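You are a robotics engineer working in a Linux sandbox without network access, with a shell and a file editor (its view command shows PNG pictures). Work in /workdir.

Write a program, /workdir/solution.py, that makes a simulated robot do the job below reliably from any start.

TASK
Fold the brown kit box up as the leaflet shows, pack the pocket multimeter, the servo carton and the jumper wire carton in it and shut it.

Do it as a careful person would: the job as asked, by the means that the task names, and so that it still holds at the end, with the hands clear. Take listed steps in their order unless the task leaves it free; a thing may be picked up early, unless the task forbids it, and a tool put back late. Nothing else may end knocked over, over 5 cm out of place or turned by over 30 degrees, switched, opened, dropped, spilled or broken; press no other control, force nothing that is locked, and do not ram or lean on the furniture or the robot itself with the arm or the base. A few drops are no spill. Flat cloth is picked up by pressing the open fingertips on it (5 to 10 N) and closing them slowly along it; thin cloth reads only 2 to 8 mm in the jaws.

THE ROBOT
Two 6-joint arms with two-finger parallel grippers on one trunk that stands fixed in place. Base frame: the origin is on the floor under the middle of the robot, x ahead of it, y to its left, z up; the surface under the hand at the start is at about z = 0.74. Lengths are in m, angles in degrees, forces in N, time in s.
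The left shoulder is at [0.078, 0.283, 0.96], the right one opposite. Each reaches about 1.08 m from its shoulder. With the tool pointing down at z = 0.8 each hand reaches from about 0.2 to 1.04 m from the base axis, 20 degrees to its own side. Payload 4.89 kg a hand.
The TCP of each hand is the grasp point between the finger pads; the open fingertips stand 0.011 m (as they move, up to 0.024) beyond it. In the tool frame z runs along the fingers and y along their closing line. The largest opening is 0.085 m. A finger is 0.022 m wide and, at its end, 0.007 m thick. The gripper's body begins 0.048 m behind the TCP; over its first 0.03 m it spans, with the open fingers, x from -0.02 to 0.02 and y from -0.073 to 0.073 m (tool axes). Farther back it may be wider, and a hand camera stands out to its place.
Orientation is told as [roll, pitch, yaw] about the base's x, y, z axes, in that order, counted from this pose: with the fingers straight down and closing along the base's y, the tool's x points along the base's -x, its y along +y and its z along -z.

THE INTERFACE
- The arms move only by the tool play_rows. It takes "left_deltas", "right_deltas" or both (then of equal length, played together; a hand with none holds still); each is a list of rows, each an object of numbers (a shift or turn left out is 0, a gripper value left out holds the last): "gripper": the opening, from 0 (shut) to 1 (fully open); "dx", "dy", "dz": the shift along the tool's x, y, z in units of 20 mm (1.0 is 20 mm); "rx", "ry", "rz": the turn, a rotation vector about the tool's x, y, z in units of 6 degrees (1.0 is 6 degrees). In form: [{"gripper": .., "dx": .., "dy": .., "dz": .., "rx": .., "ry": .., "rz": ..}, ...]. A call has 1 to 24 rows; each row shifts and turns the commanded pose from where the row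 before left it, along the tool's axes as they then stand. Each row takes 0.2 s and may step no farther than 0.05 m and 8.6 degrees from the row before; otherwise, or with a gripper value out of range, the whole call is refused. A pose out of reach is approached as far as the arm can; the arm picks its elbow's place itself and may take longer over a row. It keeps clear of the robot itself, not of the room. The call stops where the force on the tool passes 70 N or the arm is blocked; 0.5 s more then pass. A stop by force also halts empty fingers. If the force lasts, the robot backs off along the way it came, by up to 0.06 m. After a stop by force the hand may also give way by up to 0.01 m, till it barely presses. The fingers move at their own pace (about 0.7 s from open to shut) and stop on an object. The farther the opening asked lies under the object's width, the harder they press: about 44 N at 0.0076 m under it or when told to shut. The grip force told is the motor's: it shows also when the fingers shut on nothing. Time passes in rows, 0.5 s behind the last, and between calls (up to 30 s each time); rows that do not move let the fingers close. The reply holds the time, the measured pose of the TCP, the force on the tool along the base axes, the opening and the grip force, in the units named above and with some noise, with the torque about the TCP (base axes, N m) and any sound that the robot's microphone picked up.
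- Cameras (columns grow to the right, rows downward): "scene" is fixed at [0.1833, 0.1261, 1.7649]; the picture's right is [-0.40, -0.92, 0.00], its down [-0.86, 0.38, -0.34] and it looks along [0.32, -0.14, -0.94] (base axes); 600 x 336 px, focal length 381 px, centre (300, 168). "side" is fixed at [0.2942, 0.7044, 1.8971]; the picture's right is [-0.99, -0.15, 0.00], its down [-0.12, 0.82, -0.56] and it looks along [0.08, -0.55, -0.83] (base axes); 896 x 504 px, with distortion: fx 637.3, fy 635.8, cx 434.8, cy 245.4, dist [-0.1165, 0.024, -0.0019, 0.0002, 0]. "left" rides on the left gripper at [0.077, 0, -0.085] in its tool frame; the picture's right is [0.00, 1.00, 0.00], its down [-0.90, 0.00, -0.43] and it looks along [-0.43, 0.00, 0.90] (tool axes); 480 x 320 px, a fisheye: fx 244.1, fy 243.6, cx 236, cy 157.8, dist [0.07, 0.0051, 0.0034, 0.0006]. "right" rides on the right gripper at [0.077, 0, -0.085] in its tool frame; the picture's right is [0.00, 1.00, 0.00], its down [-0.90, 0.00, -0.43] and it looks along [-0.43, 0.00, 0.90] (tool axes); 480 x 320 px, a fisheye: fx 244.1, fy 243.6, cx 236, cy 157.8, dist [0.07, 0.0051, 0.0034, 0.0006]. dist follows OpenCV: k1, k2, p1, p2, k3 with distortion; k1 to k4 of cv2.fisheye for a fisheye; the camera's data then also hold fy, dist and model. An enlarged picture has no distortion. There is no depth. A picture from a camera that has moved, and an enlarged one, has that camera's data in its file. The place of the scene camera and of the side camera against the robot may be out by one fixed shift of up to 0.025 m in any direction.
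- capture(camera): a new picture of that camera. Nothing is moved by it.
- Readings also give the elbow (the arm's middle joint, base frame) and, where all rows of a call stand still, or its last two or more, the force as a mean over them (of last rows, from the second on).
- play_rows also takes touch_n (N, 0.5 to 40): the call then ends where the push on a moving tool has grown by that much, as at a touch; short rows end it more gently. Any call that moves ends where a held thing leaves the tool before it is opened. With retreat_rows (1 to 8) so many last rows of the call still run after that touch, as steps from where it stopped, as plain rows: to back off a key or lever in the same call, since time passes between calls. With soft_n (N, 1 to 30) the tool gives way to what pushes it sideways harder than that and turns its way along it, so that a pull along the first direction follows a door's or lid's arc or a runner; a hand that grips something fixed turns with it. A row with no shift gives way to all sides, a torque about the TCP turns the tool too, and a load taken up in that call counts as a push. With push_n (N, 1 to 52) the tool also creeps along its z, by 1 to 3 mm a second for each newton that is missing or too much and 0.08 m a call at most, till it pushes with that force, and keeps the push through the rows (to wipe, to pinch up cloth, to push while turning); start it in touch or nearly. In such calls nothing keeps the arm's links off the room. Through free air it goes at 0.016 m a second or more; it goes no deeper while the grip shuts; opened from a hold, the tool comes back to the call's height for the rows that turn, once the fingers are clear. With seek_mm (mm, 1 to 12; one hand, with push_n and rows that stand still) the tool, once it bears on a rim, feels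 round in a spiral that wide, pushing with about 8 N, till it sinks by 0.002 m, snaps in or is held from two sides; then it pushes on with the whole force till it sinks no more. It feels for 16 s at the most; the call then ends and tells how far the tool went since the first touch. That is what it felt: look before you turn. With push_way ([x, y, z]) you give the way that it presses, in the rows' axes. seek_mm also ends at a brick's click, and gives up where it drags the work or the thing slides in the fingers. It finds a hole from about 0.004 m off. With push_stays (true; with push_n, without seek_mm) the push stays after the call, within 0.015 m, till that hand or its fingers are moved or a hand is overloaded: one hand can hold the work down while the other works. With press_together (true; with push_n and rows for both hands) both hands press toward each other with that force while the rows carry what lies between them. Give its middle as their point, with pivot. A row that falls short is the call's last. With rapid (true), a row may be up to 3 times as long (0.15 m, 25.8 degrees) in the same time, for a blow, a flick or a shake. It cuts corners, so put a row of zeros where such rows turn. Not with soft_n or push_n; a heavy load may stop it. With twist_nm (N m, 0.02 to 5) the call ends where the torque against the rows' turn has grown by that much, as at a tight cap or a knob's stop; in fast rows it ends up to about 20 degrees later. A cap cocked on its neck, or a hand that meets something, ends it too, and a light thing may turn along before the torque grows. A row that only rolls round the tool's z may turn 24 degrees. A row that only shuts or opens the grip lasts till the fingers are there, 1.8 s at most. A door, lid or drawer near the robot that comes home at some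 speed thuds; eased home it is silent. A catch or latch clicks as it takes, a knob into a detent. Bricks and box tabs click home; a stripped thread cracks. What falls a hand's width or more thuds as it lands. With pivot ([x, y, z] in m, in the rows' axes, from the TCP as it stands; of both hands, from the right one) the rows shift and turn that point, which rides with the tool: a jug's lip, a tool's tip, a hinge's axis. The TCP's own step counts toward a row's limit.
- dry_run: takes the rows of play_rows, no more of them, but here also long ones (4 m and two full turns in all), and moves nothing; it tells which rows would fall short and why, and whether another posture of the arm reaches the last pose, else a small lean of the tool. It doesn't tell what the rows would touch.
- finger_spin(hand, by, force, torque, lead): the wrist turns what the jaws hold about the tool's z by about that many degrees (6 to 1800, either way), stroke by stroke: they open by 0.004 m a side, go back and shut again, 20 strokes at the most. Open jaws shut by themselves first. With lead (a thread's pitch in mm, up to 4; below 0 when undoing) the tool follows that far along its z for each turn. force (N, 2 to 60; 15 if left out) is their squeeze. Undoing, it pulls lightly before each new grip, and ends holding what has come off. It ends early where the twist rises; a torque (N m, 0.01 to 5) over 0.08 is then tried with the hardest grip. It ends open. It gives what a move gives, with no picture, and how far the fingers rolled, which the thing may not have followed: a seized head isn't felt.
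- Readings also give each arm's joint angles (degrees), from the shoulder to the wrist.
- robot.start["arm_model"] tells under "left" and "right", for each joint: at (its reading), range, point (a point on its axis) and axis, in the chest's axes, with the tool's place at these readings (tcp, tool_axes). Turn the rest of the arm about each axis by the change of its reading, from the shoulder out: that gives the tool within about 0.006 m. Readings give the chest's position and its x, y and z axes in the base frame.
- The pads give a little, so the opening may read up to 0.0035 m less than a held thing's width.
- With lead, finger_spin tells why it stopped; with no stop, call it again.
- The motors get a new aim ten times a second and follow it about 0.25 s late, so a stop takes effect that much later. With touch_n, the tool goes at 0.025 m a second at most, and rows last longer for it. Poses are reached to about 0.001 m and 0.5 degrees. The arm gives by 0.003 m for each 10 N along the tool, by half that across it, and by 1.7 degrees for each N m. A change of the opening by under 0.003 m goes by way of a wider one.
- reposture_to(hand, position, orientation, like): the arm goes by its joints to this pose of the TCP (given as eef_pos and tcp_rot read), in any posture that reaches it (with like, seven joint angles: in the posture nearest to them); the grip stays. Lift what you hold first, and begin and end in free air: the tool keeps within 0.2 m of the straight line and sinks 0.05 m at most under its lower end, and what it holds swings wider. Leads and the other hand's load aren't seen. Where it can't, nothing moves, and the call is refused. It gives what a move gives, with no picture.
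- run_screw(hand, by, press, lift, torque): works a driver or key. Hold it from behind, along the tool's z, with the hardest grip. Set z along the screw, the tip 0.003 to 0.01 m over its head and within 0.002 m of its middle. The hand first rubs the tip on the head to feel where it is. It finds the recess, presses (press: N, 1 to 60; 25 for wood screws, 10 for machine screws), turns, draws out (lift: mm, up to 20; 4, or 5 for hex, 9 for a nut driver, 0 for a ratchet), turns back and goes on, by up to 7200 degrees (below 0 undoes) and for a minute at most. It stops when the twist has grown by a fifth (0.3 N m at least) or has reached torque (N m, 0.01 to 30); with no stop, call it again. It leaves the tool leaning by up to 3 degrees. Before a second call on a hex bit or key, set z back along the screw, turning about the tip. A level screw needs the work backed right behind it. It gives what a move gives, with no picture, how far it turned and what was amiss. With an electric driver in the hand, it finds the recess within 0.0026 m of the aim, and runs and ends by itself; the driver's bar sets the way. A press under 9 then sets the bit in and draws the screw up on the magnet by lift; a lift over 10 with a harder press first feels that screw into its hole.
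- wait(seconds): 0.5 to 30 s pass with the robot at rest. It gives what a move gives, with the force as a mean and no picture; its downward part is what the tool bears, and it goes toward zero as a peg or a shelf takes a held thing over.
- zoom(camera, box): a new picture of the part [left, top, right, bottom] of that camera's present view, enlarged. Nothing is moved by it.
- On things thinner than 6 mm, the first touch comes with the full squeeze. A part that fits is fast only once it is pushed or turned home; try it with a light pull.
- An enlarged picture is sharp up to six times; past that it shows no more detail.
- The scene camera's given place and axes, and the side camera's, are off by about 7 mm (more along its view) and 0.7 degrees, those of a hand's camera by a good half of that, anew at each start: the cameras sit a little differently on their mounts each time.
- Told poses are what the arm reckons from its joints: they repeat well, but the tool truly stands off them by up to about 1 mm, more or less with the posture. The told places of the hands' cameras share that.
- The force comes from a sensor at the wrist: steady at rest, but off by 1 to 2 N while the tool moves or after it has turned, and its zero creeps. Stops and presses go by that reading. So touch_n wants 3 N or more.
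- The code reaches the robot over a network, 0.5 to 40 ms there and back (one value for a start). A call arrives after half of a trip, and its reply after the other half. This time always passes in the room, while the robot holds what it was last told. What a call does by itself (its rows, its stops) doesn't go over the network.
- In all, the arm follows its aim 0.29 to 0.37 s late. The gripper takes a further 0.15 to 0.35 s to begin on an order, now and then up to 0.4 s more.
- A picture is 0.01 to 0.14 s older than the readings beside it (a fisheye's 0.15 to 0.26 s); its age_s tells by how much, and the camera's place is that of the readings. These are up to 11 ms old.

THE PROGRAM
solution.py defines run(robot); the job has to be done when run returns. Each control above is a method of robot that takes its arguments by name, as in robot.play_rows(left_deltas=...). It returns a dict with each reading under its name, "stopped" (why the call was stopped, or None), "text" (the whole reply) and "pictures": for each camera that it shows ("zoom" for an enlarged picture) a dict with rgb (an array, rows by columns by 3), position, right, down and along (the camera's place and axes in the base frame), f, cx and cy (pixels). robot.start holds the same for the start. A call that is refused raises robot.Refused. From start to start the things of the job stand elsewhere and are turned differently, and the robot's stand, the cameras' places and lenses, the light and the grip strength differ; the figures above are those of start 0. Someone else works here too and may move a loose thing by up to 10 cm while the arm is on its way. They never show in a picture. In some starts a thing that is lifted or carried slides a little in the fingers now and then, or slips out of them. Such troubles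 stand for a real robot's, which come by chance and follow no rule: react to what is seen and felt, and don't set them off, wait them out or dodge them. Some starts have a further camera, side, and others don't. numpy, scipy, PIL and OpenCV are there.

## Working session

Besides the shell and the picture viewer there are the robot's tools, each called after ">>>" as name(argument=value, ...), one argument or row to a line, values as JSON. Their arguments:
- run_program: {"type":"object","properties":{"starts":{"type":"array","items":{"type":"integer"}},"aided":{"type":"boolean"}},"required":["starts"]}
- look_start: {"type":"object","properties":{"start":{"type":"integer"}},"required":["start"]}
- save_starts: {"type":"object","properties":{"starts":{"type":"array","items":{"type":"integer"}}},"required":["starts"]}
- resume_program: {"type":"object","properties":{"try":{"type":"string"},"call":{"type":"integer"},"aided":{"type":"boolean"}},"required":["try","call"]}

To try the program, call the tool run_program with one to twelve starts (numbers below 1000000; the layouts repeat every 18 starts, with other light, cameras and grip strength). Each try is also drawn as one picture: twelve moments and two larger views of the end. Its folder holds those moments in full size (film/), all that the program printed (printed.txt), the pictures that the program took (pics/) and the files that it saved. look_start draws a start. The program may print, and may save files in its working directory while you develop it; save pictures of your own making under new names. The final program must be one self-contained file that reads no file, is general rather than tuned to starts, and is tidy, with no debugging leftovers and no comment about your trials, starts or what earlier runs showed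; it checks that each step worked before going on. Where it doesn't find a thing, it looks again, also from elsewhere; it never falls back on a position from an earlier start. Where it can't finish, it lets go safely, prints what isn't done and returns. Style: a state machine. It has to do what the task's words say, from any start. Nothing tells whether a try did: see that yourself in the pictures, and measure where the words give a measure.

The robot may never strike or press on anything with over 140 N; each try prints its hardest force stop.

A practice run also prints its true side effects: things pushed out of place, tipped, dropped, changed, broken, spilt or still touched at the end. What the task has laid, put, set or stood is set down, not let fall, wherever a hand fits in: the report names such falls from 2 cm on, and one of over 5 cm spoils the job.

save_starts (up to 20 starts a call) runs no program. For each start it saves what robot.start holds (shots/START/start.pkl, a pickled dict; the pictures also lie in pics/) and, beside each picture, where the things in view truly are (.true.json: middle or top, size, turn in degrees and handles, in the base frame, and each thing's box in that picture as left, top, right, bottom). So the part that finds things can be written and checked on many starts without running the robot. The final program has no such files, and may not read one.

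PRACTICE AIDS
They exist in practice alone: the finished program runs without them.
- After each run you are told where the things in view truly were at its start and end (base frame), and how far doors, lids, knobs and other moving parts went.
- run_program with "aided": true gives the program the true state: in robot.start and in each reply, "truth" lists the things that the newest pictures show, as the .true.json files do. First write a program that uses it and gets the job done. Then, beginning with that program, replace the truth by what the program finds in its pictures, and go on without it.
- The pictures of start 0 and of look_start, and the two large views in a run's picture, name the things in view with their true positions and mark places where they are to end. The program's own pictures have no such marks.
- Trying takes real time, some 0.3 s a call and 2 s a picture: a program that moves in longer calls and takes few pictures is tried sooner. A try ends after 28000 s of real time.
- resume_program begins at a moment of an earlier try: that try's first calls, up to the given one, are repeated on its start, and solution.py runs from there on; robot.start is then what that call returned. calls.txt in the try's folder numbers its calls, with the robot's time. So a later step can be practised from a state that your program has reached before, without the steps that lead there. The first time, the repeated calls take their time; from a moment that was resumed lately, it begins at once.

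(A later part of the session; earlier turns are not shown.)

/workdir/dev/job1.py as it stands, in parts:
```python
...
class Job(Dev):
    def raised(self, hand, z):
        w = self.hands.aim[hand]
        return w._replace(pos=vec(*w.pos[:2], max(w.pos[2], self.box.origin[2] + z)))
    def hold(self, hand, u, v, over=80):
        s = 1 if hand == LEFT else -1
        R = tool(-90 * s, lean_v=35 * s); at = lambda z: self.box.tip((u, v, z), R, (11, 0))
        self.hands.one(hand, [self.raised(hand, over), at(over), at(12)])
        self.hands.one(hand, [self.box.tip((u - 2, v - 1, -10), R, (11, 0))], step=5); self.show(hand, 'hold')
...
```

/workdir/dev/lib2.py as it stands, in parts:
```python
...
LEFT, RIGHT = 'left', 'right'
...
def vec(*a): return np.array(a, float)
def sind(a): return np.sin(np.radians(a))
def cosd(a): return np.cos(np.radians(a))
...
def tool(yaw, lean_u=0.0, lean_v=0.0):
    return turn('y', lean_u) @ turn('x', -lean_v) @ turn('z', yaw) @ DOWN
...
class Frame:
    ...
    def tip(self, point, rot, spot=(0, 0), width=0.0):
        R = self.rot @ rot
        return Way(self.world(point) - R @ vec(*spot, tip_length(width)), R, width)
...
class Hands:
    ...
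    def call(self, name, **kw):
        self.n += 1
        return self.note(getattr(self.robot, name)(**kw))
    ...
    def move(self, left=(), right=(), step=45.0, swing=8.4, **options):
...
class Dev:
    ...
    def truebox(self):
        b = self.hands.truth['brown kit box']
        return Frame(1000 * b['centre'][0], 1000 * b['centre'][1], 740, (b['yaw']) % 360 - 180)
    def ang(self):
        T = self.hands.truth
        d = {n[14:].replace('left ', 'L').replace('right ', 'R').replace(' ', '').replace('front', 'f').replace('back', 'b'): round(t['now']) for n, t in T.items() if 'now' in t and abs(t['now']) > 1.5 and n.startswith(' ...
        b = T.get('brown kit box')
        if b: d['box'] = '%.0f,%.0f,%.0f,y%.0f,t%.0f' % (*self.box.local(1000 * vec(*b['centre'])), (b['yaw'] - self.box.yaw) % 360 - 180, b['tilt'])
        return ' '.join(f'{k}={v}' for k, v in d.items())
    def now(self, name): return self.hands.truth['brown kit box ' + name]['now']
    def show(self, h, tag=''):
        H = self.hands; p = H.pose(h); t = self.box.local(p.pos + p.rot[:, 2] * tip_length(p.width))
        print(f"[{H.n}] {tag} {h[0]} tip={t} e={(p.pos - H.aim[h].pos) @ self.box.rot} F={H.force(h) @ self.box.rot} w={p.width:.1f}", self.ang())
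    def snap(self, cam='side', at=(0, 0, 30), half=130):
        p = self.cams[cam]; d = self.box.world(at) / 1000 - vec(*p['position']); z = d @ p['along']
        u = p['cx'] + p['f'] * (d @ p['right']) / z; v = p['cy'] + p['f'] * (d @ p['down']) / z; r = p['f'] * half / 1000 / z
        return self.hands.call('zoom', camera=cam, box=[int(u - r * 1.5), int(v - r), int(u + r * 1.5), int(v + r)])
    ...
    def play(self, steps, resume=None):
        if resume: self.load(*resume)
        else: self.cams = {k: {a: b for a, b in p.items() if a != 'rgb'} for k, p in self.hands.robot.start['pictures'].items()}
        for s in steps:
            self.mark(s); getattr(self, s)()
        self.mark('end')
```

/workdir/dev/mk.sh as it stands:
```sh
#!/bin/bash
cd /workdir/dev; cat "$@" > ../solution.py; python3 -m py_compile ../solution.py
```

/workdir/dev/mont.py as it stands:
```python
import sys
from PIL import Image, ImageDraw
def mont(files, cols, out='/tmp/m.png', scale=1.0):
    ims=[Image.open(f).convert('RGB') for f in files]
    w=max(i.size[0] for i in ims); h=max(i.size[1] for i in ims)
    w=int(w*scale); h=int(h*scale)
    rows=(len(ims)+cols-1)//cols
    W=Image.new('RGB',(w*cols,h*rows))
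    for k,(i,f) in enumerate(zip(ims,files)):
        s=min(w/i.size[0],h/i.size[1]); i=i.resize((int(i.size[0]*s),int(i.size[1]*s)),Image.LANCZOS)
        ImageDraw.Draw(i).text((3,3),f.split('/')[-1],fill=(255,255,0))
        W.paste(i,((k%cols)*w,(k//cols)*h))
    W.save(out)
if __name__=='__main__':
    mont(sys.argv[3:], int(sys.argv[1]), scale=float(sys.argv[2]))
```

>>> run_program(
  starts=[0],
  aided=true,
)

```text
start 0: the program ran to its end; ended at 151 s after 59 calls; force stops 0; side effects: homebox lid is still touched; picture: runs/014_start0/film.png
truly, at the start (base frame, m): brown kit box middle [0.416, -0.117, 0.741], turned 162.0 degrees; pocket multimeter middle [0.303, 0.266, 0.748], turned -105.0 degrees; brown kit box inside top [0.416, -0.118, 0.743], turned 162.0 degrees; servo carton middle [0.414, 0.177, 0.75], turned 75.0 degrees; jumper wire carton middle [0.548, 0.143, 0.748], turned -132.0 degrees; box leaflet middle [0.729, -0.027, 0.873], turned -87.0 degrees; brown kit box left back ear middle [0.504, -0.255, 0.741], turned to 0.0 degrees (shut 90.0, open 0.0); wiring chart middle [0.747, 0.585, 0.915], turned -90.0 degrees; brown kit box left side middle [0.536, -0.154, 0.741], turned to 0.0 degrees (shut 90.0, open 0.0); yellow patch plug middle [0.45, 0.328, 0.746], turned -90.0 degrees; yellow patch plug middle [0.45, 0.418, 0.746], turned -90.0 degrees; blue patch plug middle [0.45, 0.473, 0.746], turned -90.0 degrees; brown kit box left lid wing middle [0.463, -0.351, 0.741], turned to 0.0 degrees (shut 90.0, open 0.0); brown kit box left front ear middle [0.568, -0.052, 0.741], turned to -0.0 degrees (shut 90.0, open 0.0); yellow patch lead middle [0.349, 0.373, 0.743]; blue patch plug middle [0.45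, 0.563, 0.746], turned -90.0 degrees
truly, at the end (base frame, m): brown kit box middle [0.42, -0.137, 0.742], turned 173.0 degrees; pocket multimeter middle [0.303, 0.266, 0.748], turned -105.0 degrees; brown kit box inside top [0.42, -0.138, 0.743], turned 173.0 degrees; servo carton middle [0.414, 0.177, 0.75], turned 75.0 degrees; jumper wire carton middle [0.548, 0.143, 0.748], turned -132.0 degrees; brown kit box lid middle [0.395, -0.341, 0.741], turned to 0.2 degrees (shut 90.0, open 0.0); brown kit box left back ear middle [0.491, -0.229, 0.771], turned to 80.3 degrees (shut 90.0, open 0.0); brown kit box back wall middle [0.407, -0.242, 0.741], turned to -0.1 degrees (shut 90.0, open 0.0); brown kit box right lid wing middle [0.28, -0.33, 0.742], turned to 0.4 degrees (shut 90.0, open 0.0); brown kit box left lid wing middle [0.509, -0.359, 0.742], turned to 0.4 degrees (shut 90.0, open 0.0); brown kit box right back ear middle [0.328, -0.208, 0.772], turned to 81.0 degrees (shut 90.0, open 0.0); brown kit box left side middle [0.526, -0.15, 0.765], turned to 76.1 degrees (shut 90.0, open 0.0); brown kit box lid flap middle [0.383, -0.437, 0.741], turned to 0.1 degrees (shut 90.0, open 0.0); brown kit box left front ear middle [0.509, -0.063, 0.772], turned to 78.0 degrees (shut 90.0, open 0.0); brown kit box right side middle [0.313, -0.123, 0.765], turned to 74.8 degrees (shut 90.0, open 0.0); brown kit box front wall middle [0.433, -0.032, 0.741], turned to -0.0 degrees (shut 90.0, open 0.0)
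truly, parts that move: brown kit box left back ear turns from 90 (shut) to 0 (open) degrees: 0 at the start, -4.1 to 155.9 on the way, 80.3 at the end; brown kit box left side turns from 90 (shut) to 0 (open) degrees: 0 at the start, 0 to 136.5 on the way, 76.1 at the end; brown kit box left lid wing turns from 90 (shut) to 0 (open) degrees: 0 at the start, 0 to 0.4 on the way, 0.4 at the end; brown kit box left front ear turns from 90 (shut) to 0 (open) degrees: -0 at the start, -4.1 to 152 on the way, 78 at the end; brown kit box front wall turns from 90 (shut) to 0 (open) degrees: -0 at the start, -0 to 0.2 on the way, -0 at the end; brown kit box back wall turns from 90 (shut) to 0 (open) degrees: -0 at the start, -0.2 to 0.2 on the way, -0.1 at the end; brown kit box wall top turns from 90 (shut) to 0 (open) degrees: -0 at the start, -0 to 0.3 on the way, 0.3 at the end; brown kit box inner wall turns from 90 (shut) to 0 (open) degrees: 0 at the start, 0 to 0 on the way, -0 at the end
1,y0,t0
[35] done l tip=[ 74.5 111.8  69.6] e=[-0.4  1.5 -0.4] F=[-0.4  0.8 -0.8] w=0.0 Lside=77 Lfear=78 Rside=81 box=0,-2,1,y0,t0
[37] ear 45 l tip=[-89.5 117.6  19.2] e=[-0.8  0.7 -0.8] F=[-1.5  0.6 -0.7] w=0.0 Lside=77 Lfear=78 Rfear=36 Rside=88 box=0,-2,1,y0,t0
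[38] ear 90 l tip=[-65.6  91.2  19.9] e=[-0.1  0.7 -0.1] F=[-0.5  0.5 -0.6] w=0.0 Lside=77 Lfear=78 Rfear=87 Rside=88 box=0,-2,1,y0,t0
[39] ear 130 l tip=[-63.9  67.9  19.8] e=[-0.5  1.3 -0.2] F=[-0.   1.9 -0.8] w=0.0 Lside=77 Lfear=78 Rfear=122 Rside=84 box=0,-2,1,y0,t0
[40] ear 160 l tip=[-75.9  49.2  19.6] e=[-0.1  1.5 -0.4] F=[ 0.5  1.7 -0.6] w=0.0 Lside=77 Lfear=78 Rfear=152 Rside=76 box=0,-2,1,y0,t0
[41] done l tip=[-75.5 112.1  68.8] e=[-0.7  1.8 -1.2] F=[-0.4  0.7 -0.9] w=0.0 Lside=77 Lfear=78 Rfear=78 Rside=76 box=0,-2,1,y0,t0
== back_ears call=42 t=122.1
[44] hold r tip=[  -1.1 -166.1    8.9] e=[ 0.8  0.5 12.3] F=[-4.   3.9 48.5] w=0.0 Lside=77 Lfear=78 Rfear=78 Rside=76 box=0,-2,1,y0,t0
[47] ear 45 l tip=[ -89.4 -116.    19.5] e=[-0.7  0.9 -0.5] F=[-1.9  0.3  0.3] w=0.0 Lside=76 Lfear=78 Rbear=47 Rfear=78 Rside=92 box=0,-2,2,y0,t0
[48] ear 90 l tip=[-66.3 -89.9  18.8] e=[-0.8  0.6 -1.2] F=[-0.3 -0.8  0.1] w=0.0 Lside=76 Lfear=78 Rbear=109 Rfear=78 Rside=92 box=0,-3,2,y0,t0
[49] ear 130 l tip=[-64.1 -65.7  19.1] e=[-0.7  0.9 -0.9] F=[-0.1 -0.1 -0.2] w=0.0 Lside=76 Lfear=78 Rbear=132 Rfear=78 Rside=80 box=0,-3,2,y0,t0
[50] ear 160 l tip=[-76.7 -46.8  19.2] e=[-0.9  0.9 -0.8] F=[ 0.4  0.6 -0.7] w=0.0 Lside=76 Lfear=78 Rbear=157 Rfear=78 Rside=75 box=0,-3,2,y0,t0
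[51] done l tip=[ -75.6 -108.6   69.1] e=[-0.8  1.8 -0.9] F=[-0.1  0.9 -0.8] w=0.0 Lside=76 Lfear=78 Rbear=81 Rfear=78 Rside=75 box=0,-3,2,y0,t0
[54] ear 45 l tip=[  88.4 -116.    19. ] e=[-0.3  1.  -1. ] F=[ 1.4  0.5 -0.5] w=0.0 Lbear=49 Lside=92 Lfear=78 Rbear=81 Rfear=78 Rside=75 box=0,-3,2,y0,t0
[55] ear 90 l tip=[ 65.1 -89.4  19.3] e=[-0.4  1.1 -0.7] F=[ 0.  -0.1 -0.1] w=0.0 Lbear=108 Lside=92 Lfear=78 Rbear=81 Rfear=78 Rside=75 box=0,-3,2,y0,t0
[56] ear 130 l tip=[ 63.1 -65.3  19.4] e=[-0.4  1.3 -0.6] F=[-0.6 -0.4 -0.2] w=0.0 Lbear=132 Lside=82 Lfear=78 Rbear=81 Rfear=78 Rside=75 box=0,-3,1,y0,t0
[57] ear 160 l tip=[ 75.2 -46.9  19.3] e=[-0.7  0.8 -0.7] F=[-1.2  0.6 -0.3] w=0.0 Lbear=156 Lside=76 Lfear=78 Rbear=81 Rfear=78 Rside=75 box=0,-3,1,y0,t0
[58] done l tip=[  74.2 -109.    68.9] e=[-0.7  1.4 -1.1] F=[-0.   0.2 -1.2] w=0.0 Lbear=80 Lside=76 Lfear=78 Rbear=81 Rfear=78 Rside=75 box=0,-3,2,y0,t0
== end call=59 t=151.1
```

```bash
cd /workdir; cat runs/014_start0/printed.txt | cut -c1-190 | head -40
```

```text
== place call=0 t=0.0
[3]  l tip=[-0.4 99.2  5.7] e=[-0.6 -0.2  4.9] F=[-6.7  5.  11.3] w=0.0 box=0,0,1,y0,t0
[3]  r tip=[ -0.2 -99.7   5.6] e=[-0.2 -0.2  4.8] F=[-2.4 -5.6 15. ] w=0.0 box=0,0,1,y0,t0
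[4]  l tip=[ 2.7 99.6  5.9] e=[2.5 0.3 5.1] F=[ 2.5  7.6 10.1] w=0.0 box=5,6,1,y-7,t0
[4]  r tip=[ -2.  -98.1   5.7] e=[-2.   1.3  4.9] F=[-9.3  0.7 17.8] w=0.0 box=5,6,1,y-7,t0
[6]  l tip=[ -0.3  99.4 122.6] e=[-0.3  0.1 -0.2] F=[-2.4  5.   0.3] w=0.0 box=5,6,2,y-7,t0
== sides call=6 t=11.7
[8] hold r tip=[-1.2 -1.2  9. ] e=[ 0.6  0.4 12.4] F=[-4.1  1.7 40.8] w=0.0 box=0,0,1,y0,t0
[11] edge l tip=[-160.1   20.4    0.6] e=[-5.4  0.5  0.3] F=[-12.6  -1.9   1.9] w=0.0 box=0,0,1,y0,t0
[12] pried l tip=[-148.3   20.7   30.8] e=[-5.8  0.7  0.8] F=[-14.6   2.2   5. ] w=0.0 Rside=39 box=2,0,1,y0,t0
[13] off l tip=[-168.1   20.2    8.2] e=[-0.7  0.2  0.2] F=[-0.   0.2  0.2] w=0.0 Rside=14 box=2,0,1,y0,t0
[15] over l tip=[-84.3  20.2  29.3] e=[-0.7  0.3  1.6] F=[-4.2  1.8  4.5] w=0.0 Rbear=-2 Rfear=-2 Rside=136 box=2,0,1,y0,t0
[17] done l tip=[-138.3   20.8   90.5] e=[-0.9  0.8  0.5] F=[ 0.1  0.7 -0.6] w=0.0 Rside=81 box=2,0,1,y0,t0
[20] edge l tip=[160.6  21.2   2.7] e=[5.6 1.4 2.4] F=[17.2 -0.3 -0.2] w=0.0 Lside=2 Rside=81 box=0,0,1,y0,t0
[21] pried l tip=[146.6  21.5  34.8] e=[4.1 1.6 4.8] F=[12.7  1.3  5.2] w=0.0 Lside=45 Rside=81 box=0,0,1,y0,t0
[22] off l tip=[167.1  20.2   7.7] e=[-0.4  0.3 -0.3] F=[-0.6  0.7  0.4] w=0.0 Lside=18 Rside=81 box=0,0,1,y0,t0
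[24] over l tip=[85.3 21.2 30.5] e=[1.5 1.2 2.8] F=[ 4.5 -0.2  3.2] w=0.0 Lbear=-2 Lside=136 Lfear=-2 Rside=81 box=0,0,1,y0,t0
[26] done l tip=[137.1  21.   90. ] e=[-0.4  0.9  0. ] F=[-0.6  0.9 -0.6] w=0.0 Lside=81 Rside=81 box=0,0,1,y0,t0
== front_ears call=26 t=95.1
[28] hold r tip=[ -0.9 -40.8   8.9] e=[ 1.   0.8 12.3] F=[-4.1  2.  43. ] w=0.0 Lside=81 Rside=81 box=0,-1,1,y0,t0
[31] ear 45 l tip=[ 89.  118.1  19.6] e=[ 0.3  1.2 -0.4] F=[ 0.8  0.9 -0.5] w=0.0 Lside=88 Lfear=36 Rside=81 box=0,-2,1,y0,t0
[32] ear 90 l tip=[65.8 91.7 20.1] e=[0.2 1.2 0.1] F=[ 0.2  1.3 -0.1] w=0.0 Lside=88 Lfear=86 Rside=81 box=0,-2,1,y0,t0
[33] ear 130 l tip=[63.6 67.9 19.5] e=[ 0.1  1.3 -0.5] F=[-0.6  1.5 -0.1] w=0.0 Lside=84 Lfear=122 Rside=81 box=0,-2,1,y0,t0
[34] ear 160 l tip=[75.4 48.7 19.8] e=[-0.4  1.1 -0.2] F=[-1.2  2.1 -1.3] w=0.0 Lside=77 Lfear=152 Rside=81 box=0,-2,1,y0,t0
[35] done l tip=[ 74.5 111.8  69.6] e=[-0.4  1.5 -0.4] F=[-0.4  0.8 -0.8] w=0.0 Lside=77 Lfear=78 Rside=81 box=0,-2,1,y0,t0
[37] ear 45 l tip=[-89.5 117.6  19.2] e=[-0.8  0.7 -0.8] F=[-1.5  0.6 -0.7] w=0.0 Lside=77 Lfear=78 Rfear=36 Rside=88 box=0,-2,1,y0,t0
[38] ear 90 l tip=[-65.6  91.2  19.9] e=[-0.1  0.7 -0.1] F=[-0.5  0.5 -0.6] w=0.0 Lside=77 Lfear=78 Rfear=87 Rside=88 box=0,-2,1,y0,t0
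[39] ear 130 l tip=[-63.9  67.9  19.8] e=[-0.5  1.3 -0.2] F=[-0.   1.9 -0.8] w=0.0 Lside=77 Lfear=78 Rfear=122 Rside=84 box=0,-2,1,y0,t0
[40] ear 160 l tip=[-75.9  49.2  19.6] e=[-0.1  1.5 -0.4] F=[ 0.5  1.7 -0.6] w=0.0 Lside=77 Lfear=78 Rfear=152 Rside=76 box=0,-2,1,y0,t0
[41] done l tip=[-75.5 112.1  68.8] e=[-0.7  1.8 -1.2] F=[-0.4  0.7 -0.9] w=0.0 Lside=77 Lfear=78 Rfear=78 Rside=76 box=0,-2,1,y0,t0
== back_ears call=42 t=122.1
[44] hold r tip=[  -1.1 -166.1    8.9] e=[ 0.8  0.5 12.3] F=[-4.   3.9 48.5] w=0.0 Lside=77 Lfear=78 Rfear=78 Rside=76 box=0,-2,1,y0,t0
[47] ear 45 l tip=[ -89.4 -116.    19.5] e=[-0.7  0.9 -0.5] F=[-1.9  0.3  0.3] w=0.0 Lside=76 Lfear=78 Rbear=47 Rfear=78 Rside=92 box=0,-2,2,y0,t0
[48] ear 90 l tip=[-66.3 -89.9  18.8] e=[-0.8  0.6 -1.2] F=[-0.3 -0.8  0.1] w=0.0 Lside=76 Lfear=78 Rbear=109 Rfear=78 Rside=92 box=0,-3,2,y0,t0
[49] ear 130 l tip=[-64.1 -65.7  19.1] e=[-0.7  0.9 -0.9] F=[-0.1 -0.1 -0.2] w=0.0 Lside=76 Lfear=78 Rbear=132 Rfear=78 Rside=80 box=0,-3,2,y0,t0
[50] ear 160 l tip=[-76.7 -46.8  19.2] e=[-0.9  0.9 -0.8] F=[ 0.4  0.6 -0.7] w=0.0 Lside=76 Lfear=78 Rbear=157 Rfear=78 Rside=75 box=0,-3,2,y0,t0
[51] done l tip=[ -75.6 -108.6   69.1] e=[-0.8  1.8 -0.9] F=[-0.1  0.9 -0.8] w=0.0 Lside=76 Lfear=78 Rbear=81 Rfear=78 Rside=75 box=0,-3,2,y0,t0
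[54] ear 45 l tip=[  88.4 -116.    19. ] e=[-0.3  1.  -1. ] F=[ 1.4  0.5 -0.5] w=0.0 Lbear=49 Lside=92 Lfear=78 Rbear=81 Rfear=78 Rside=75 box=0,-3,2,y0,t0
[55] ear 90 l tip=[ 65.1 -89.4  19.3] e=[-0.4  1.1 -0.7] F=[ 0.  -0.1 -0.1] w=0.0 Lbear=108 Lside=92 Lfear=78 Rbear=81 Rfear=78 Rside=75 box=0,-3,2,y0,t0
[56] ear 130 l tip=[ 63.1 -65.3  19.4] e=[-0.4  1.3 -0.6] F=[-0.6 -0.4 -0.2] w=0.0 Lbear=132 Lside=82 Lfear=78 Rbear=81 Rfear=78 Rside=75 box=0,-3,1,y0,t0
```

```bash
cd /workdir; ls runs/014_start0/pics runs/014_start0/film; python3 dev/mont.py 2 1.0 runs/014_start0/pics/05?_zoom.png runs/014_start0/pics/045_right.png
```

```text
runs/014_start0/film:
00_0s.png
01_12s.png
02_19s.png
03_25s.png
04_52s.png
05_65s.png
06_92s.png
07_104s.png
08_116s.png
09_122s.png
10_138s.png
11_151s.png

runs/014_start0/pics:
000_left.json
000_left.png
000_right.json
000_right.png
000_scene.json
000_scene.png
000_side.json
000_side.png
008_scene.json
008_scene.png
011_right.json
011_right.png
040_right.json
040_right.png
057_zoom.json
057_zoom.png
060_right.json
060_right.png
077_zoom.json
077_zoom.pngTraceback (most recent call last):
  File "/workdir/dev/mont.py", line 15, in <module>
    mont(sys.argv[3:], int(sys.argv[1]), scale=float(sys.argv[2]))
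    ~~~~^^^^^^^^^^^^^^^^^^^^^^^^^^^^^^^^^^^^^^^^^^^^^^^^^^^^^^^^^^
  File "/workdir/dev/mont.py", line 4, in mont
    ims=[Image.open(f).convert('RGB') for f in files]
         ~~~~~~~~~~^^^
    fp = builtins.open(filename, "rb")
FileNotFoundError: [Errno 2] No such file or directory: 'runs/014_start0/pics/045_right.png'
```

View /tmp/m.png

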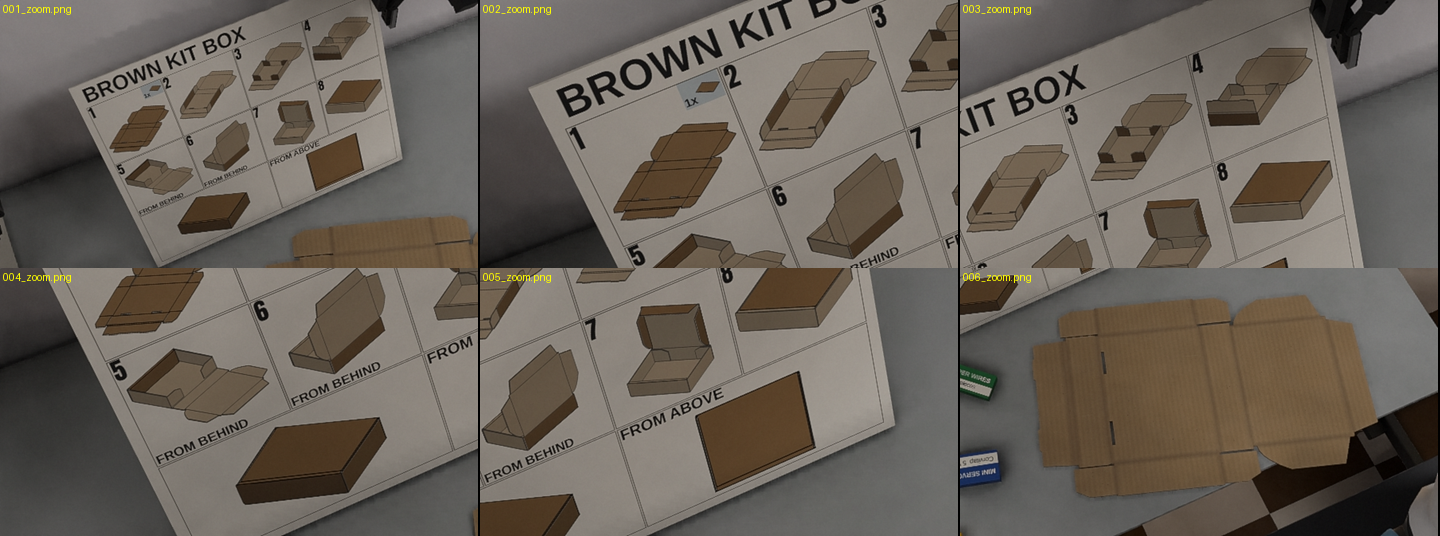

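```bash
cd /workdir; python3 dev/mont.py 2 0.8 runs/014_start0/pics/0[57]7_zoom.png runs/014_start0/pics/0[46]0_right.png; wc -l runs/014_start0/calls.txt
```

```text
59 runs/014_start0/calls.txt
```

View /tmp/m.png

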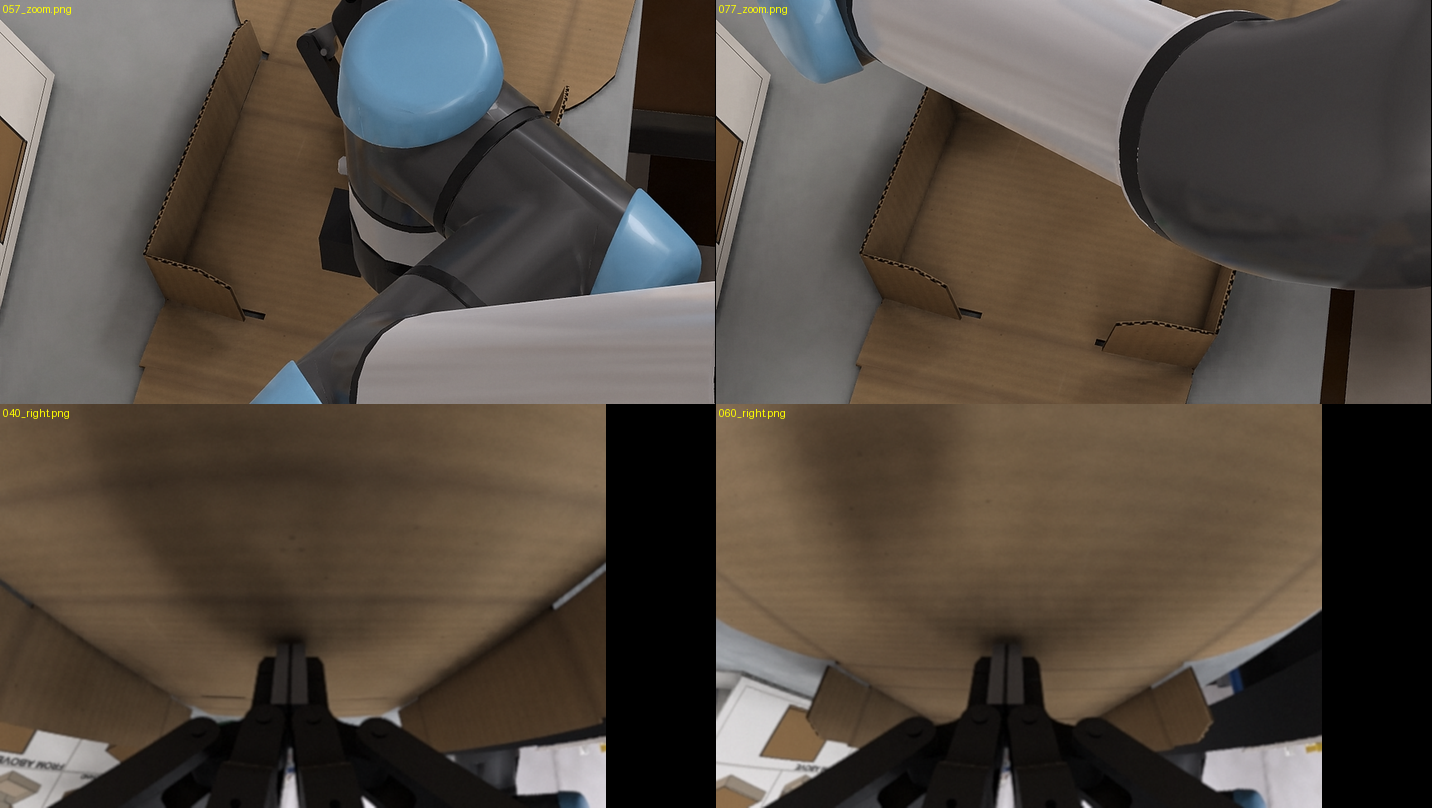

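```bash
cd /workdir/dev; cat >> job1.py <<'EOF'
    def front(self):
        H = self.hands
        def T(v, z, lean=0): return self.box.tip((0, v, z), tool(0, lean_v=lean), (0, -7))
        H.move([self.raised(LEFT, 110), T(188, 110)])
        self.hold(RIGHT, 0, -40, 90); H.call('capture', camera=LEFT); self.box = self.truebox()
        H.move([T(188, 6)])
        H.move([T(188, 0.3), T(177.5, 0.3)], step=3); self.show(LEFT, 'edge')
        def arc(a):
            r = np.interp(a, [0, 30, 60, 90], [96, 95.5, 92, 88])
            return T(81.5 + r * cosd(a) + 1.5 * sind(a), 0.3 + r * sind(a), np.interp(a, [25, 90], [0, 40]))
        for a0, a1 in ((2, 20), (20, 45), (45, 70), (70, 90)):
            H.move([arc(a) for a in np.linspace(a0, a1, 6)], step=10); self.show(LEFT, f'up {a1}')
    def roll(self):
        H = self.hands
        def inner(b):
            r = 36
            return vec(79 - r * sind(b) + 3 * cosd(b), 50 + r * cosd(b) + 3 * sind(b))
        for b0, b1 in ((0, 30), (30, 60), (60, 80)):
            H.move([self.box.tip((0, *inner(b)), tool(0, lean_v=40), (0, -7)) for b in np.linspace(b0, b1, 4)], step=10); self.show(LEFT, f'bend {b1}')
        self.snap(at=(0, 70, 40))
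EOF
cat > r.py <<'EOF'
STEPS = ['front', 'roll']
def run(robot):
    j = Job(robot); j.play(STEPS, (14, 'end'))
EOF
./mk.sh lib2.py job1.py r.py
```

```text
(no output)
```

>>> resume_program(
  try="014_start0",
  call=59,
  aided=true,
)

```text
start 0: the program ran to its end; ended at 173 s after 14 calls; force stops 0; side effects: homebox is still touched; picture: runs/015_start0/film.png
truly, at the start (base frame, m): brown kit box middle [0.416, -0.117, 0.741], turned 162.0 degrees; pocket multimeter middle [0.303, 0.266, 0.748], turned -105.0 degrees; brown kit box inside top [0.416, -0.118, 0.743], turned 162.0 degrees; servo carton middle [0.414, 0.177, 0.75], turned 75.0 degrees; jumper wire carton middle [0.548, 0.143, 0.748], turned -132.0 degrees; box leaflet middle [0.729, -0.027, 0.873], turned -87.0 degrees; brown kit box left back ear middle [0.504, -0.255, 0.741], turned to 0.0 degrees (shut 90.0, open 0.0); wiring chart middle [0.747, 0.585, 0.915], turned -90.0 degrees; brown kit box left side middle [0.536, -0.154, 0.741], turned to 0.0 degrees (shut 90.0, open 0.0); yellow patch plug middle [0.45, 0.328, 0.746], turned -90.0 degrees; yellow patch plug middle [0.45, 0.418, 0.746], turned -90.0 degrees; blue patch plug middle [0.45, 0.473, 0.746], turned -90.0 degrees; brown kit box left lid wing middle [0.463, -0.351, 0.741], turned to 0.0 degrees (shut 90.0, open 0.0); brown kit box left front ear middle [0.568, -0.052, 0.741], turned to -0.0 degrees (shut 90.0, open 0.0); yellow patch lead middle [0.349, 0.373, 0.743]; blue patch plug middle [0.45, 0.563, 0.746], turned -90.0 degrees
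truly, at the end (base frame, m): brown kit box middle [0.42, -0.137, 0.741], turned 173.0 degrees; pocket multimeter middle [0.303, 0.266, 0.748], turned -105.0 degrees; brown kit box inside top [0.42, -0.139, 0.743], turned 173.0 degrees; servo carton middle [0.414, 0.177, 0.75], turned 75.0 degrees; jumper wire carton middle [0.548, 0.143, 0.748], turned -132.0 degrees; brown kit box back wall middle [0.407, -0.242, 0.741], turned to 0.2 degrees (shut 90.0, open 0.0); brown kit box front wall middle [0.433, -0.032, 0.742], turned to 0.8 degrees (shut 90.0, open 0.0); brown kit box right back ear middle [0.328, -0.209, 0.771], turned to 81.0 degrees (shut 90.0, open 0.0); brown kit box left front ear middle [0.509, -0.063, 0.772], turned to 78.0 degrees (shut 90.0, open 0.0); brown kit box right front ear middle [0.35, -0.044, 0.772], turned to 78.0 degrees (shut 90.0, open 0.0); brown kit box left back ear middle [0.491, -0.229, 0.771], turned to 80.3 degrees (shut 90.0, open 0.0); brown kit box wall top middle [0.436, -0.005, 0.742], turned to 0.3 degrees (shut 90.0, open 0.0); brown kit box right side middle [0.313, -0.124, 0.765], turned to 74.8 degrees (shut 90.0, open 0.0); brown kit box inner wall middle [0.439, 0.022, 0.743], turned to 0.5 degrees (shut 90.0, open 0.0); brown kit box left side middle [0.526, -0.15, 0.765], turned to 76.1 degrees (shut 90.0, open 0.0); brown kit box lid middle [0.395, -0.342, 0.742], turned to -0.2 degrees (shut 90.0, open 0.0)
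truly, parts that move: brown kit box left back ear turns from 90 (shut) to 0 (open) degrees: 0 at the start, -4.1 to 155.9 on the way, 80.3 at the end; brown kit box left side turns from 90 (shut) to 0 (open) degrees: 0 at the start, 0 to 136.5 on the way, 76.1 at the end; brown kit box left lid wing turns from 90 (shut) to 0 (open) degrees: 0 at the start, 0 to 0.4 on the way, 0.4 at the end; brown kit box left front ear turns from 90 (shut) to 0 (open) degrees: -0 at the start, -4.1 to 152 on the way, 78 at the end; brown kit box front wall turns from 90 (shut) to 0 (open) degrees: -0 at the start, -0 to 11 on the way, 0.8 at the end; brown kit box back wall turns from 90 (shut) to 0 (open) degrees: -0 at the start, -0.2 to 0.2 on the way, 0.2 at the end; brown kit box wall top turns from 90 (shut) to 0 (open) degrees: -0 at the start, -0 to 7.7 on the way, 0.3 at the end; brown kit box inner wall turns from 90 (shut) to 0 (open) degrees: 0 at the start, 0 to 6.8 on the way, 0.5 at the end
== front call=59 t=151.1
[62] hold r tip=[ -1.1 -31.3   8.9] e=[ 0.8  0.3 12.3] F=[-3.6  1.7 43. ] w=0.0 Lbear=80 Lside=76 Lfear=78 Rbear=81 Rfear=78 Rside=75 box=0,-3,1,y0,t0
[65] edge l tip=[ -0.5 187.8   0.5] e=[-0.5  3.2  0.2] F=[0.2 7.  2.9] w=0.0 Lbear=80 Lside=76 Lfear=78 Rbear=81 Rfear=78 Rside=75 box=0,0,1,y0,t0
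[66] up 20 l tip=[ -0.7 182.   31.3] e=[-0.6  3.  -1.7] F=[ 1.1  5.4 -0.6] w=0.0 Lbear=80 Lside=76 Lfear=78 fwall=11 walltop=8 innerwall=7 Rbear=81 Rfear=78 Rside=75 box=0,0,1,y0,t0
[67] up 45 l tip=[ -0.8 157.5  64.1] e=[-0.9  1.8 -1. ] F=[-0.4  1.4 -0.7] w=0.0 Lbear=80 Lside=76 Lfear=78 Rbear=81 Rfear=78 Rside=75 box=0,0,1,y0,t0
[68] up 70 l tip=[ -0.9 121.8  81.5] e=[-1.   1.6 -0.8] F=[-0.5  1.9 -1.3] w=0.0 Lbear=80 Lside=76 Lfear=78 Rbear=81 Rfear=78 Rside=75 box=0,0,1,y0,t0
[69] up 90 l tip=[-0.8 89.9 82.6] e=[-0.8  1.5 -1.2] F=[-0.8  1.8 -1. ] w=0.0 Lbear=80 Lside=76 Lfear=78 Rbear=81 Rfear=78 Rside=75 box=0,0,1,y0,t0
== roll call=69 t=168.5
[70] bend 30 l tip=[-0.7 70.4 77. ] e=[-0.7  1.5 -1.2] F=[-1.   1.8 -1.4] w=0.0 Lbear=80 Lside=76 Lfear=78 Rbear=81 Rfear=78 Rside=75 box=0,0,1,y0,t0
[71] bend 60 l tip=[-0.9 56.2 65.2] e=[-0.9  1.5 -0.9] F=[-0.5  1.8 -1.4] w=0.0 Lbear=80 Lside=76 Lfear=78 Rbear=81 Rfear=78 Rside=75 box=0,0,1,y0,t0
[72] bend 80 l tip=[-0.4 50.5 54. ] e=[-0.4  1.1 -0.7] F=[-1.2  1.8 -1.4] w=0.0 Lbear=80 Lside=76 Lfear=78 Rbear=81 Rfear=78 Rside=75 box=0,0,1,y0,t0
== end call=73 t=173.0
```

```bash
cd /workdir/dev; python3 - <<'EOF'
s=open('job1.py').read()
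a=s.index("        H.move([T(188, 0.3), T(177.5"); b=s.index("    def roll(self)")
s=s[:a]+'''        H.move([T(188, 0.3), T(176, 0.3)], step=3); self.show(LEFT, 'edge')
        def pry(a):
            r = np.interp(a, [0, 20, 45], [94.5, 91, 88])
            return T(81.5 + r * cosd(a), 0.3 + r * sind(a))
        for a0, a1 in ((2, 15), (15, 30), (30, 42)):
            H.move([pry(a) for a in np.linspace(a0, a1, 5)], step=10); self.show(LEFT, f'pry {a1}')
        H.move([T(170, 62), T(190, 50, 20), T(190, 12, 40)], step=15); self.show(LEFT, 'off')
        def arc(a):
            r = np.interp(a, [7, 28, 44], [99, 94, 87])
            return T(81.5 + r * cosd(a) + 1.5 * sind(a), 0.3 + r * sind(a), 40)
        for a0, a1 in ((7, 25), (25, 45), (45, 70), (70, 90)):
            H.move([arc(a) for a in np.linspace(a0, a1, 5)], step=10); self.show(LEFT, f'up {a1}')
'''+s[b:]
open('job1.py','w').write(s)
EOF
./mk.sh lib2.py job1.py r.py
```

```text
(no output)
```

>>> resume_program(
  try="014_start0",
  call=59,
  aided=true,
)

```text
start 0: the program ran to its end; ended at 180 s after 18 calls; force stops 0; side effects: homebox is still touched; picture: runs/016_start0/film.png
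truly, at the start (base frame, m): brown kit box middle [0.416, -0.117, 0.741], turned 162.0 degrees; pocket multimeter middle [0.303, 0.266, 0.748], turned -105.0 degrees; brown kit box inside top [0.416, -0.118, 0.743], turned 162.0 degrees; servo carton middle [0.414, 0.177, 0.75], turned 75.0 degrees; jumper wire carton middle [0.548, 0.143, 0.748], turned -132.0 degrees; box leaflet middle [0.729, -0.027, 0.873], turned -87.0 degrees; brown kit box left back ear middle [0.504, -0.255, 0.741], turned to 0.0 degrees (shut 90.0, open 0.0); wiring chart middle [0.747, 0.585, 0.915], turned -90.0 degrees; brown kit box left side middle [0.536, -0.154, 0.741], turned to 0.0 degrees (shut 90.0, open 0.0); yellow patch plug middle [0.45, 0.328, 0.746], turned -90.0 degrees; yellow patch plug middle [0.45, 0.418, 0.746], turned -90.0 degrees; blue patch plug middle [0.45, 0.473, 0.746], turned -90.0 degrees; brown kit box left lid wing middle [0.463, -0.351, 0.741], turned to 0.0 degrees (shut 90.0, open 0.0); brown kit box left front ear middle [0.568, -0.052, 0.741], turned to -0.0 degrees (shut 90.0, open 0.0); yellow patch lead middle [0.349, 0.373, 0.743]; blue patch plug middle [0.45, 0.563, 0.746], turned -90.0 degrees
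truly, at the end (base frame, m): brown kit box middle [0.42, -0.138, 0.741], turned 173.0 degrees; pocket multimeter middle [0.303, 0.266, 0.748], turned -105.0 degrees; brown kit box inside top [0.42, -0.139, 0.743], turned 173.0 degrees; servo carton middle [0.414, 0.177, 0.75], turned 75.0 degrees; jumper wire carton middle [0.548, 0.143, 0.748], turned -132.0 degrees; brown kit box back wall middle [0.407, -0.243, 0.741], turned to 0.2 degrees (shut 90.0, open 0.0); brown kit box front wall middle [0.433, -0.033, 0.742], turned to 0.3 degrees (shut 90.0, open 0.0); brown kit box right back ear middle [0.328, -0.21, 0.771], turned to 81.0 degrees (shut 90.0, open 0.0); brown kit box right front ear middle [0.35, -0.044, 0.772], turned to 78.0 degrees (shut 90.0, open 0.0); brown kit box left front ear middle [0.509, -0.064, 0.772], turned to 78.0 degrees (shut 90.0, open 0.0); brown kit box left back ear middle [0.491, -0.23, 0.771], turned to 80.2 degrees (shut 90.0, open 0.0); brown kit box wall top middle [0.436, -0.006, 0.742], turned to 7.4 degrees (shut 90.0, open 0.0); brown kit box right side middle [0.313, -0.125, 0.765], turned to 74.8 degrees (shut 90.0, open 0.0); brown kit box inner wall middle [0.439, 0.021, 0.745], turned to -1.6 degrees (shut 90.0, open 0.0); brown kit box left side middle [0.526, -0.151, 0.765], turned to 76.1 degrees (shut 90.0, open 0.0); brown kit box lid middle [0.395, -0.343, 0.742], turned to -0.2 degrees (shut 90.0, open 0.0)
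truly, parts that move: brown kit box left back ear turns from 90 (shut) to 0 (open) degrees: 0 at the start, 0 to 80.3 on the way, 80.2 at the end; brown kit box left side turns from 90 (shut) to 0 (open) degrees: 0 at the start, 0 to 76.1 on the way, 76.1 at the end; brown kit box left lid wing turns from 90 (shut) to 0 (open) degrees: 0 at the start, 0 to 0.4 on the way, 0.4 at the end; brown kit box left front ear turns from 90 (shut) to 0 (open) degrees: -0 at the start, -0 to 78 on the way, 78 at the end; brown kit box lid turns from 90 (shut) to 0 (open) degrees: 0.2 at the start, -0.2 to 0.2 on the way, -0.2 at the end; brown kit box back wall turns from 90 (shut) to 0 (open) degrees: -0.1 at the start, -0.1 to 0.2 on the way, 0.2 at the end; brown kit box right lid wing turns from 90 (shut) to 0 (open) degrees: 0.4 at the start, 0.4 to 0.4 on the way, 0.4 at the end; brown kit box right back ear turns from 90 (shut) to 0 (open) degrees: 81 at the start, 81 to 81 on the way, 81 at the end
== front call=59 t=151.1
[62] hold r tip=[ -1.  -31.2   8.9] e=[ 0.9  0.4 12.3] F=[-3.4  1.1 43. ] w=0.0 Lbear=80 Lside=76 Lfear=78 Rbear=81 Rfear=78 Rside=75 box=0,-3,1,y0,t0
[65] edge l tip=[ -0.5 187.2   0.5] e=[-0.5  4.   0.2] F=[-1.5 11.8  5.9] w=0.0 Lbear=80 Lside=76 Lfear=78 Rbear=81 Rfear=78 Rside=75 box=0,0,1,y0,t0
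[66] pry 15 l tip=[ -0.4 182.8  22.8] e=[-0.4  5.3 -1.3] F=[-0.4 11.6  1.5] w=0.0 Lbear=80 Lside=76 Lfear=78 fwall=5 walltop=9 innerwall=8 Rbear=81 Rfear=78 Rside=75 box=0,0,1,y0,t0
[67] pry 30 l tip=[ -0.5 169.8  44.8] e=[-0.6  3.3 -0.4] F=[0.7 8.9 2.3] w=0.0 Lbear=80 Lside=76 Lfear=78 fwall=8 walltop=26 innerwall=15 Rbear=81 Rfear=78 Rside=75 box=0,-1,1,y0,t0
[68] pry 42 l tip=[ -0.7 154.9  58.1] e=[-0.7  0.8 -1.3] F=[-0.2  0.6 -0.3] w=0.0 Lbear=80 Lside=76 Lfear=78 walltop=7 innerwall=-2 Rbear=81 Rfear=78 Rside=75 box=0,-1,1,y0,t0
[69] off l tip=[ -0.7 196.3   6.4] e=[-0.7  0.9 -1.1] F=[-1.2  1.5 -1.1] w=0.0 Lbear=80 Lside=76 Lfear=78 walltop=7 innerwall=-2 Rbear=81 Rfear=78 Rside=75 box=0,-1,1,y0,t0
[70] up 25 l tip=[ -0.4 174.   34.7] e=[-0.3  0.6 -1. ] F=[-0.9  1.4 -1.7] w=0.0 Lbear=80 Lside=76 Lfear=78 walltop=7 innerwall=-2 Rbear=81 Rfear=78 Rside=75 box=0,-1,1,y0,t0
[71] up 45 l tip=[ -0.8 150.8  56.4] e=[-0.7  1.3 -0.8] F=[-1.4  1.5 -1.6] w=0.0 Lbear=80 Lside=76 Lfear=78 walltop=7 innerwall=-2 Rbear=81 Rfear=78 Rside=75 box=0,-1,1,y0,t0
[72] up 70 l tip=[ -0.9 118.5  76.1] e=[-0.9  0.5 -1.4] F=[-0.9  1.6 -1.2] w=0.0 Lbear=80 Lside=76 Lfear=78 walltop=7 innerwall=-2 Rbear=81 Rfear=78 Rside=75 box=0,-1,1,y0,t0
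[73] up 90 l tip=[-0.9 88.9 81.1] e=[-0.9  0.5 -1.6] F=[-0.8  2.  -1.5] w=0.0 Lbear=80 Lside=76 Lfear=78 walltop=7 innerwall=-2 Rbear=81 Rfear=78 Rside=75 box=0,-1,1,y0,t0
== roll call=73 t=175.2
[74] bend 30 l tip=[-1.3 69.4 76.7] e=[-1.2  0.4 -1.4] F=[-1.   2.2 -1. ] w=0.0 Lbear=80 Lside=76 Lfear=78 walltop=7 innerwall=-2 Rbear=81 Rfear=78 Rside=75 box=0,-1,1,y0,t0
[75] bend 60 l tip=[-0.9 55.5 65.3] e=[-0.9  0.7 -0.7] F=[-0.8  1.7 -0.9] w=0.0 Lbear=80 Lside=76 Lfear=78 walltop=7 innerwall=-2 Rbear=81 Rfear=78 Rside=75 box=0,-1,1,y0,t0
[76] bend 80 l tip=[-0.8 50.4 53.7] e=[-0.8  1.  -1. ] F=[-0.5  1.8 -1.4] w=0.0 Lbear=80 Lside=76 Lfear=78 walltop=7 innerwall=-2 Rbear=81 Rfear=78 Rside=75 box=0,-1,1,y0,t0
== end call=77 t=179.7
```

```bash
cd /workdir/dev; python3 - <<'EOF'
s=open('job1.py').read()
a=s.index("    def front(self)")
s=s[:a]+'''    def front(self):
        H = self.hands
        def T(v, z, lean=0): return self.box.tip((0, v, z), tool(90, lean_v=lean), (11, 0))
        H.move([self.raised(LEFT, 110), T(188, 110)])
        self.hold(RIGHT, 0, -40, 90); H.call('capture', camera=LEFT); self.box = self.truebox()
        H.move([T(188, 6)])
        H.move([T(188, 0.3), T(174.5, 0.3)], step=3); self.show(LEFT, 'edge')
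        def pry(a): return T(132 + 42.5 * cosd(a), 0.3 + 42.5 * sind(a))
        for a0, a1 in ((4, 24), (24, 48)):
            H.move([pry(a) for a in np.linspace(a0, a1, 5)], step=10); self.show(LEFT, f'pry {a1}')
        H.move([T(175, 32), T(188, 25), T(188, 3, 5)], step=12); self.show(LEFT, 'off')
        def arc(a):
            lean = np.interp(a, [5, 25], [5, 35]); r = np.interp(a, [5, 25, 60, 90], [96.5, 97, 97, 97]); d = np.interp(a, [5, 25], [6, 10])
            return T(81.5 + r * cosd(a) + 1.5 * sind(a) - d * sind(lean), r * sind(a) - d * cosd(lean), lean)
        for a0, a1 in ((5, 5), (5, 15), (15, 25), (25, 45), (45, 70), (70, 90)):
            H.move([arc(a) for a in np.linspace(a0, a1, 5)], step=10); self.show(LEFT, f'up {a1}')
    def roll(self):
        H = self.hands
        def inner(b):
            r = 36
            return vec(79 - r * sind(b) + 3 * cosd(b), 50 + r * cosd(b) + 3 * sind(b))
        for b0, b1 in ((0, 30), (30, 60), (60, 80), (80, 100), (100, 115)):
            H.move([self.box.tip((0, *inner(b)), tool(90, lean_v=np.interp(b, [30, 100], [35, 5])), (11, 0)) for b in np.linspace(b0, b1, 4)], step=10); self.show(LEFT, f'bend {b1}')
        H.move([self.raised(LEFT, 120)], step=15); self.show(LEFT, 'released')
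        self.snap(at=(0, 70, 40))
'''
open('job1.py','w').write(s)
s=open('lib2.py').read()
s=s.replace("""        return ' '.join(f'{k}={v}' for k, v in d.items())""","""        old, self.shown = getattr(self, 'shown', {}), d
        return ' '.join(f'{k}={v}' for k, v in d.items() if old.get(k) != v) + ''.join(f' {k}=0' for k in old if k not in d)""")
open('lib2.py','w').write(s)
EOF
./mk.sh lib2.py job1.py r.py
```

```text
(no output)
```

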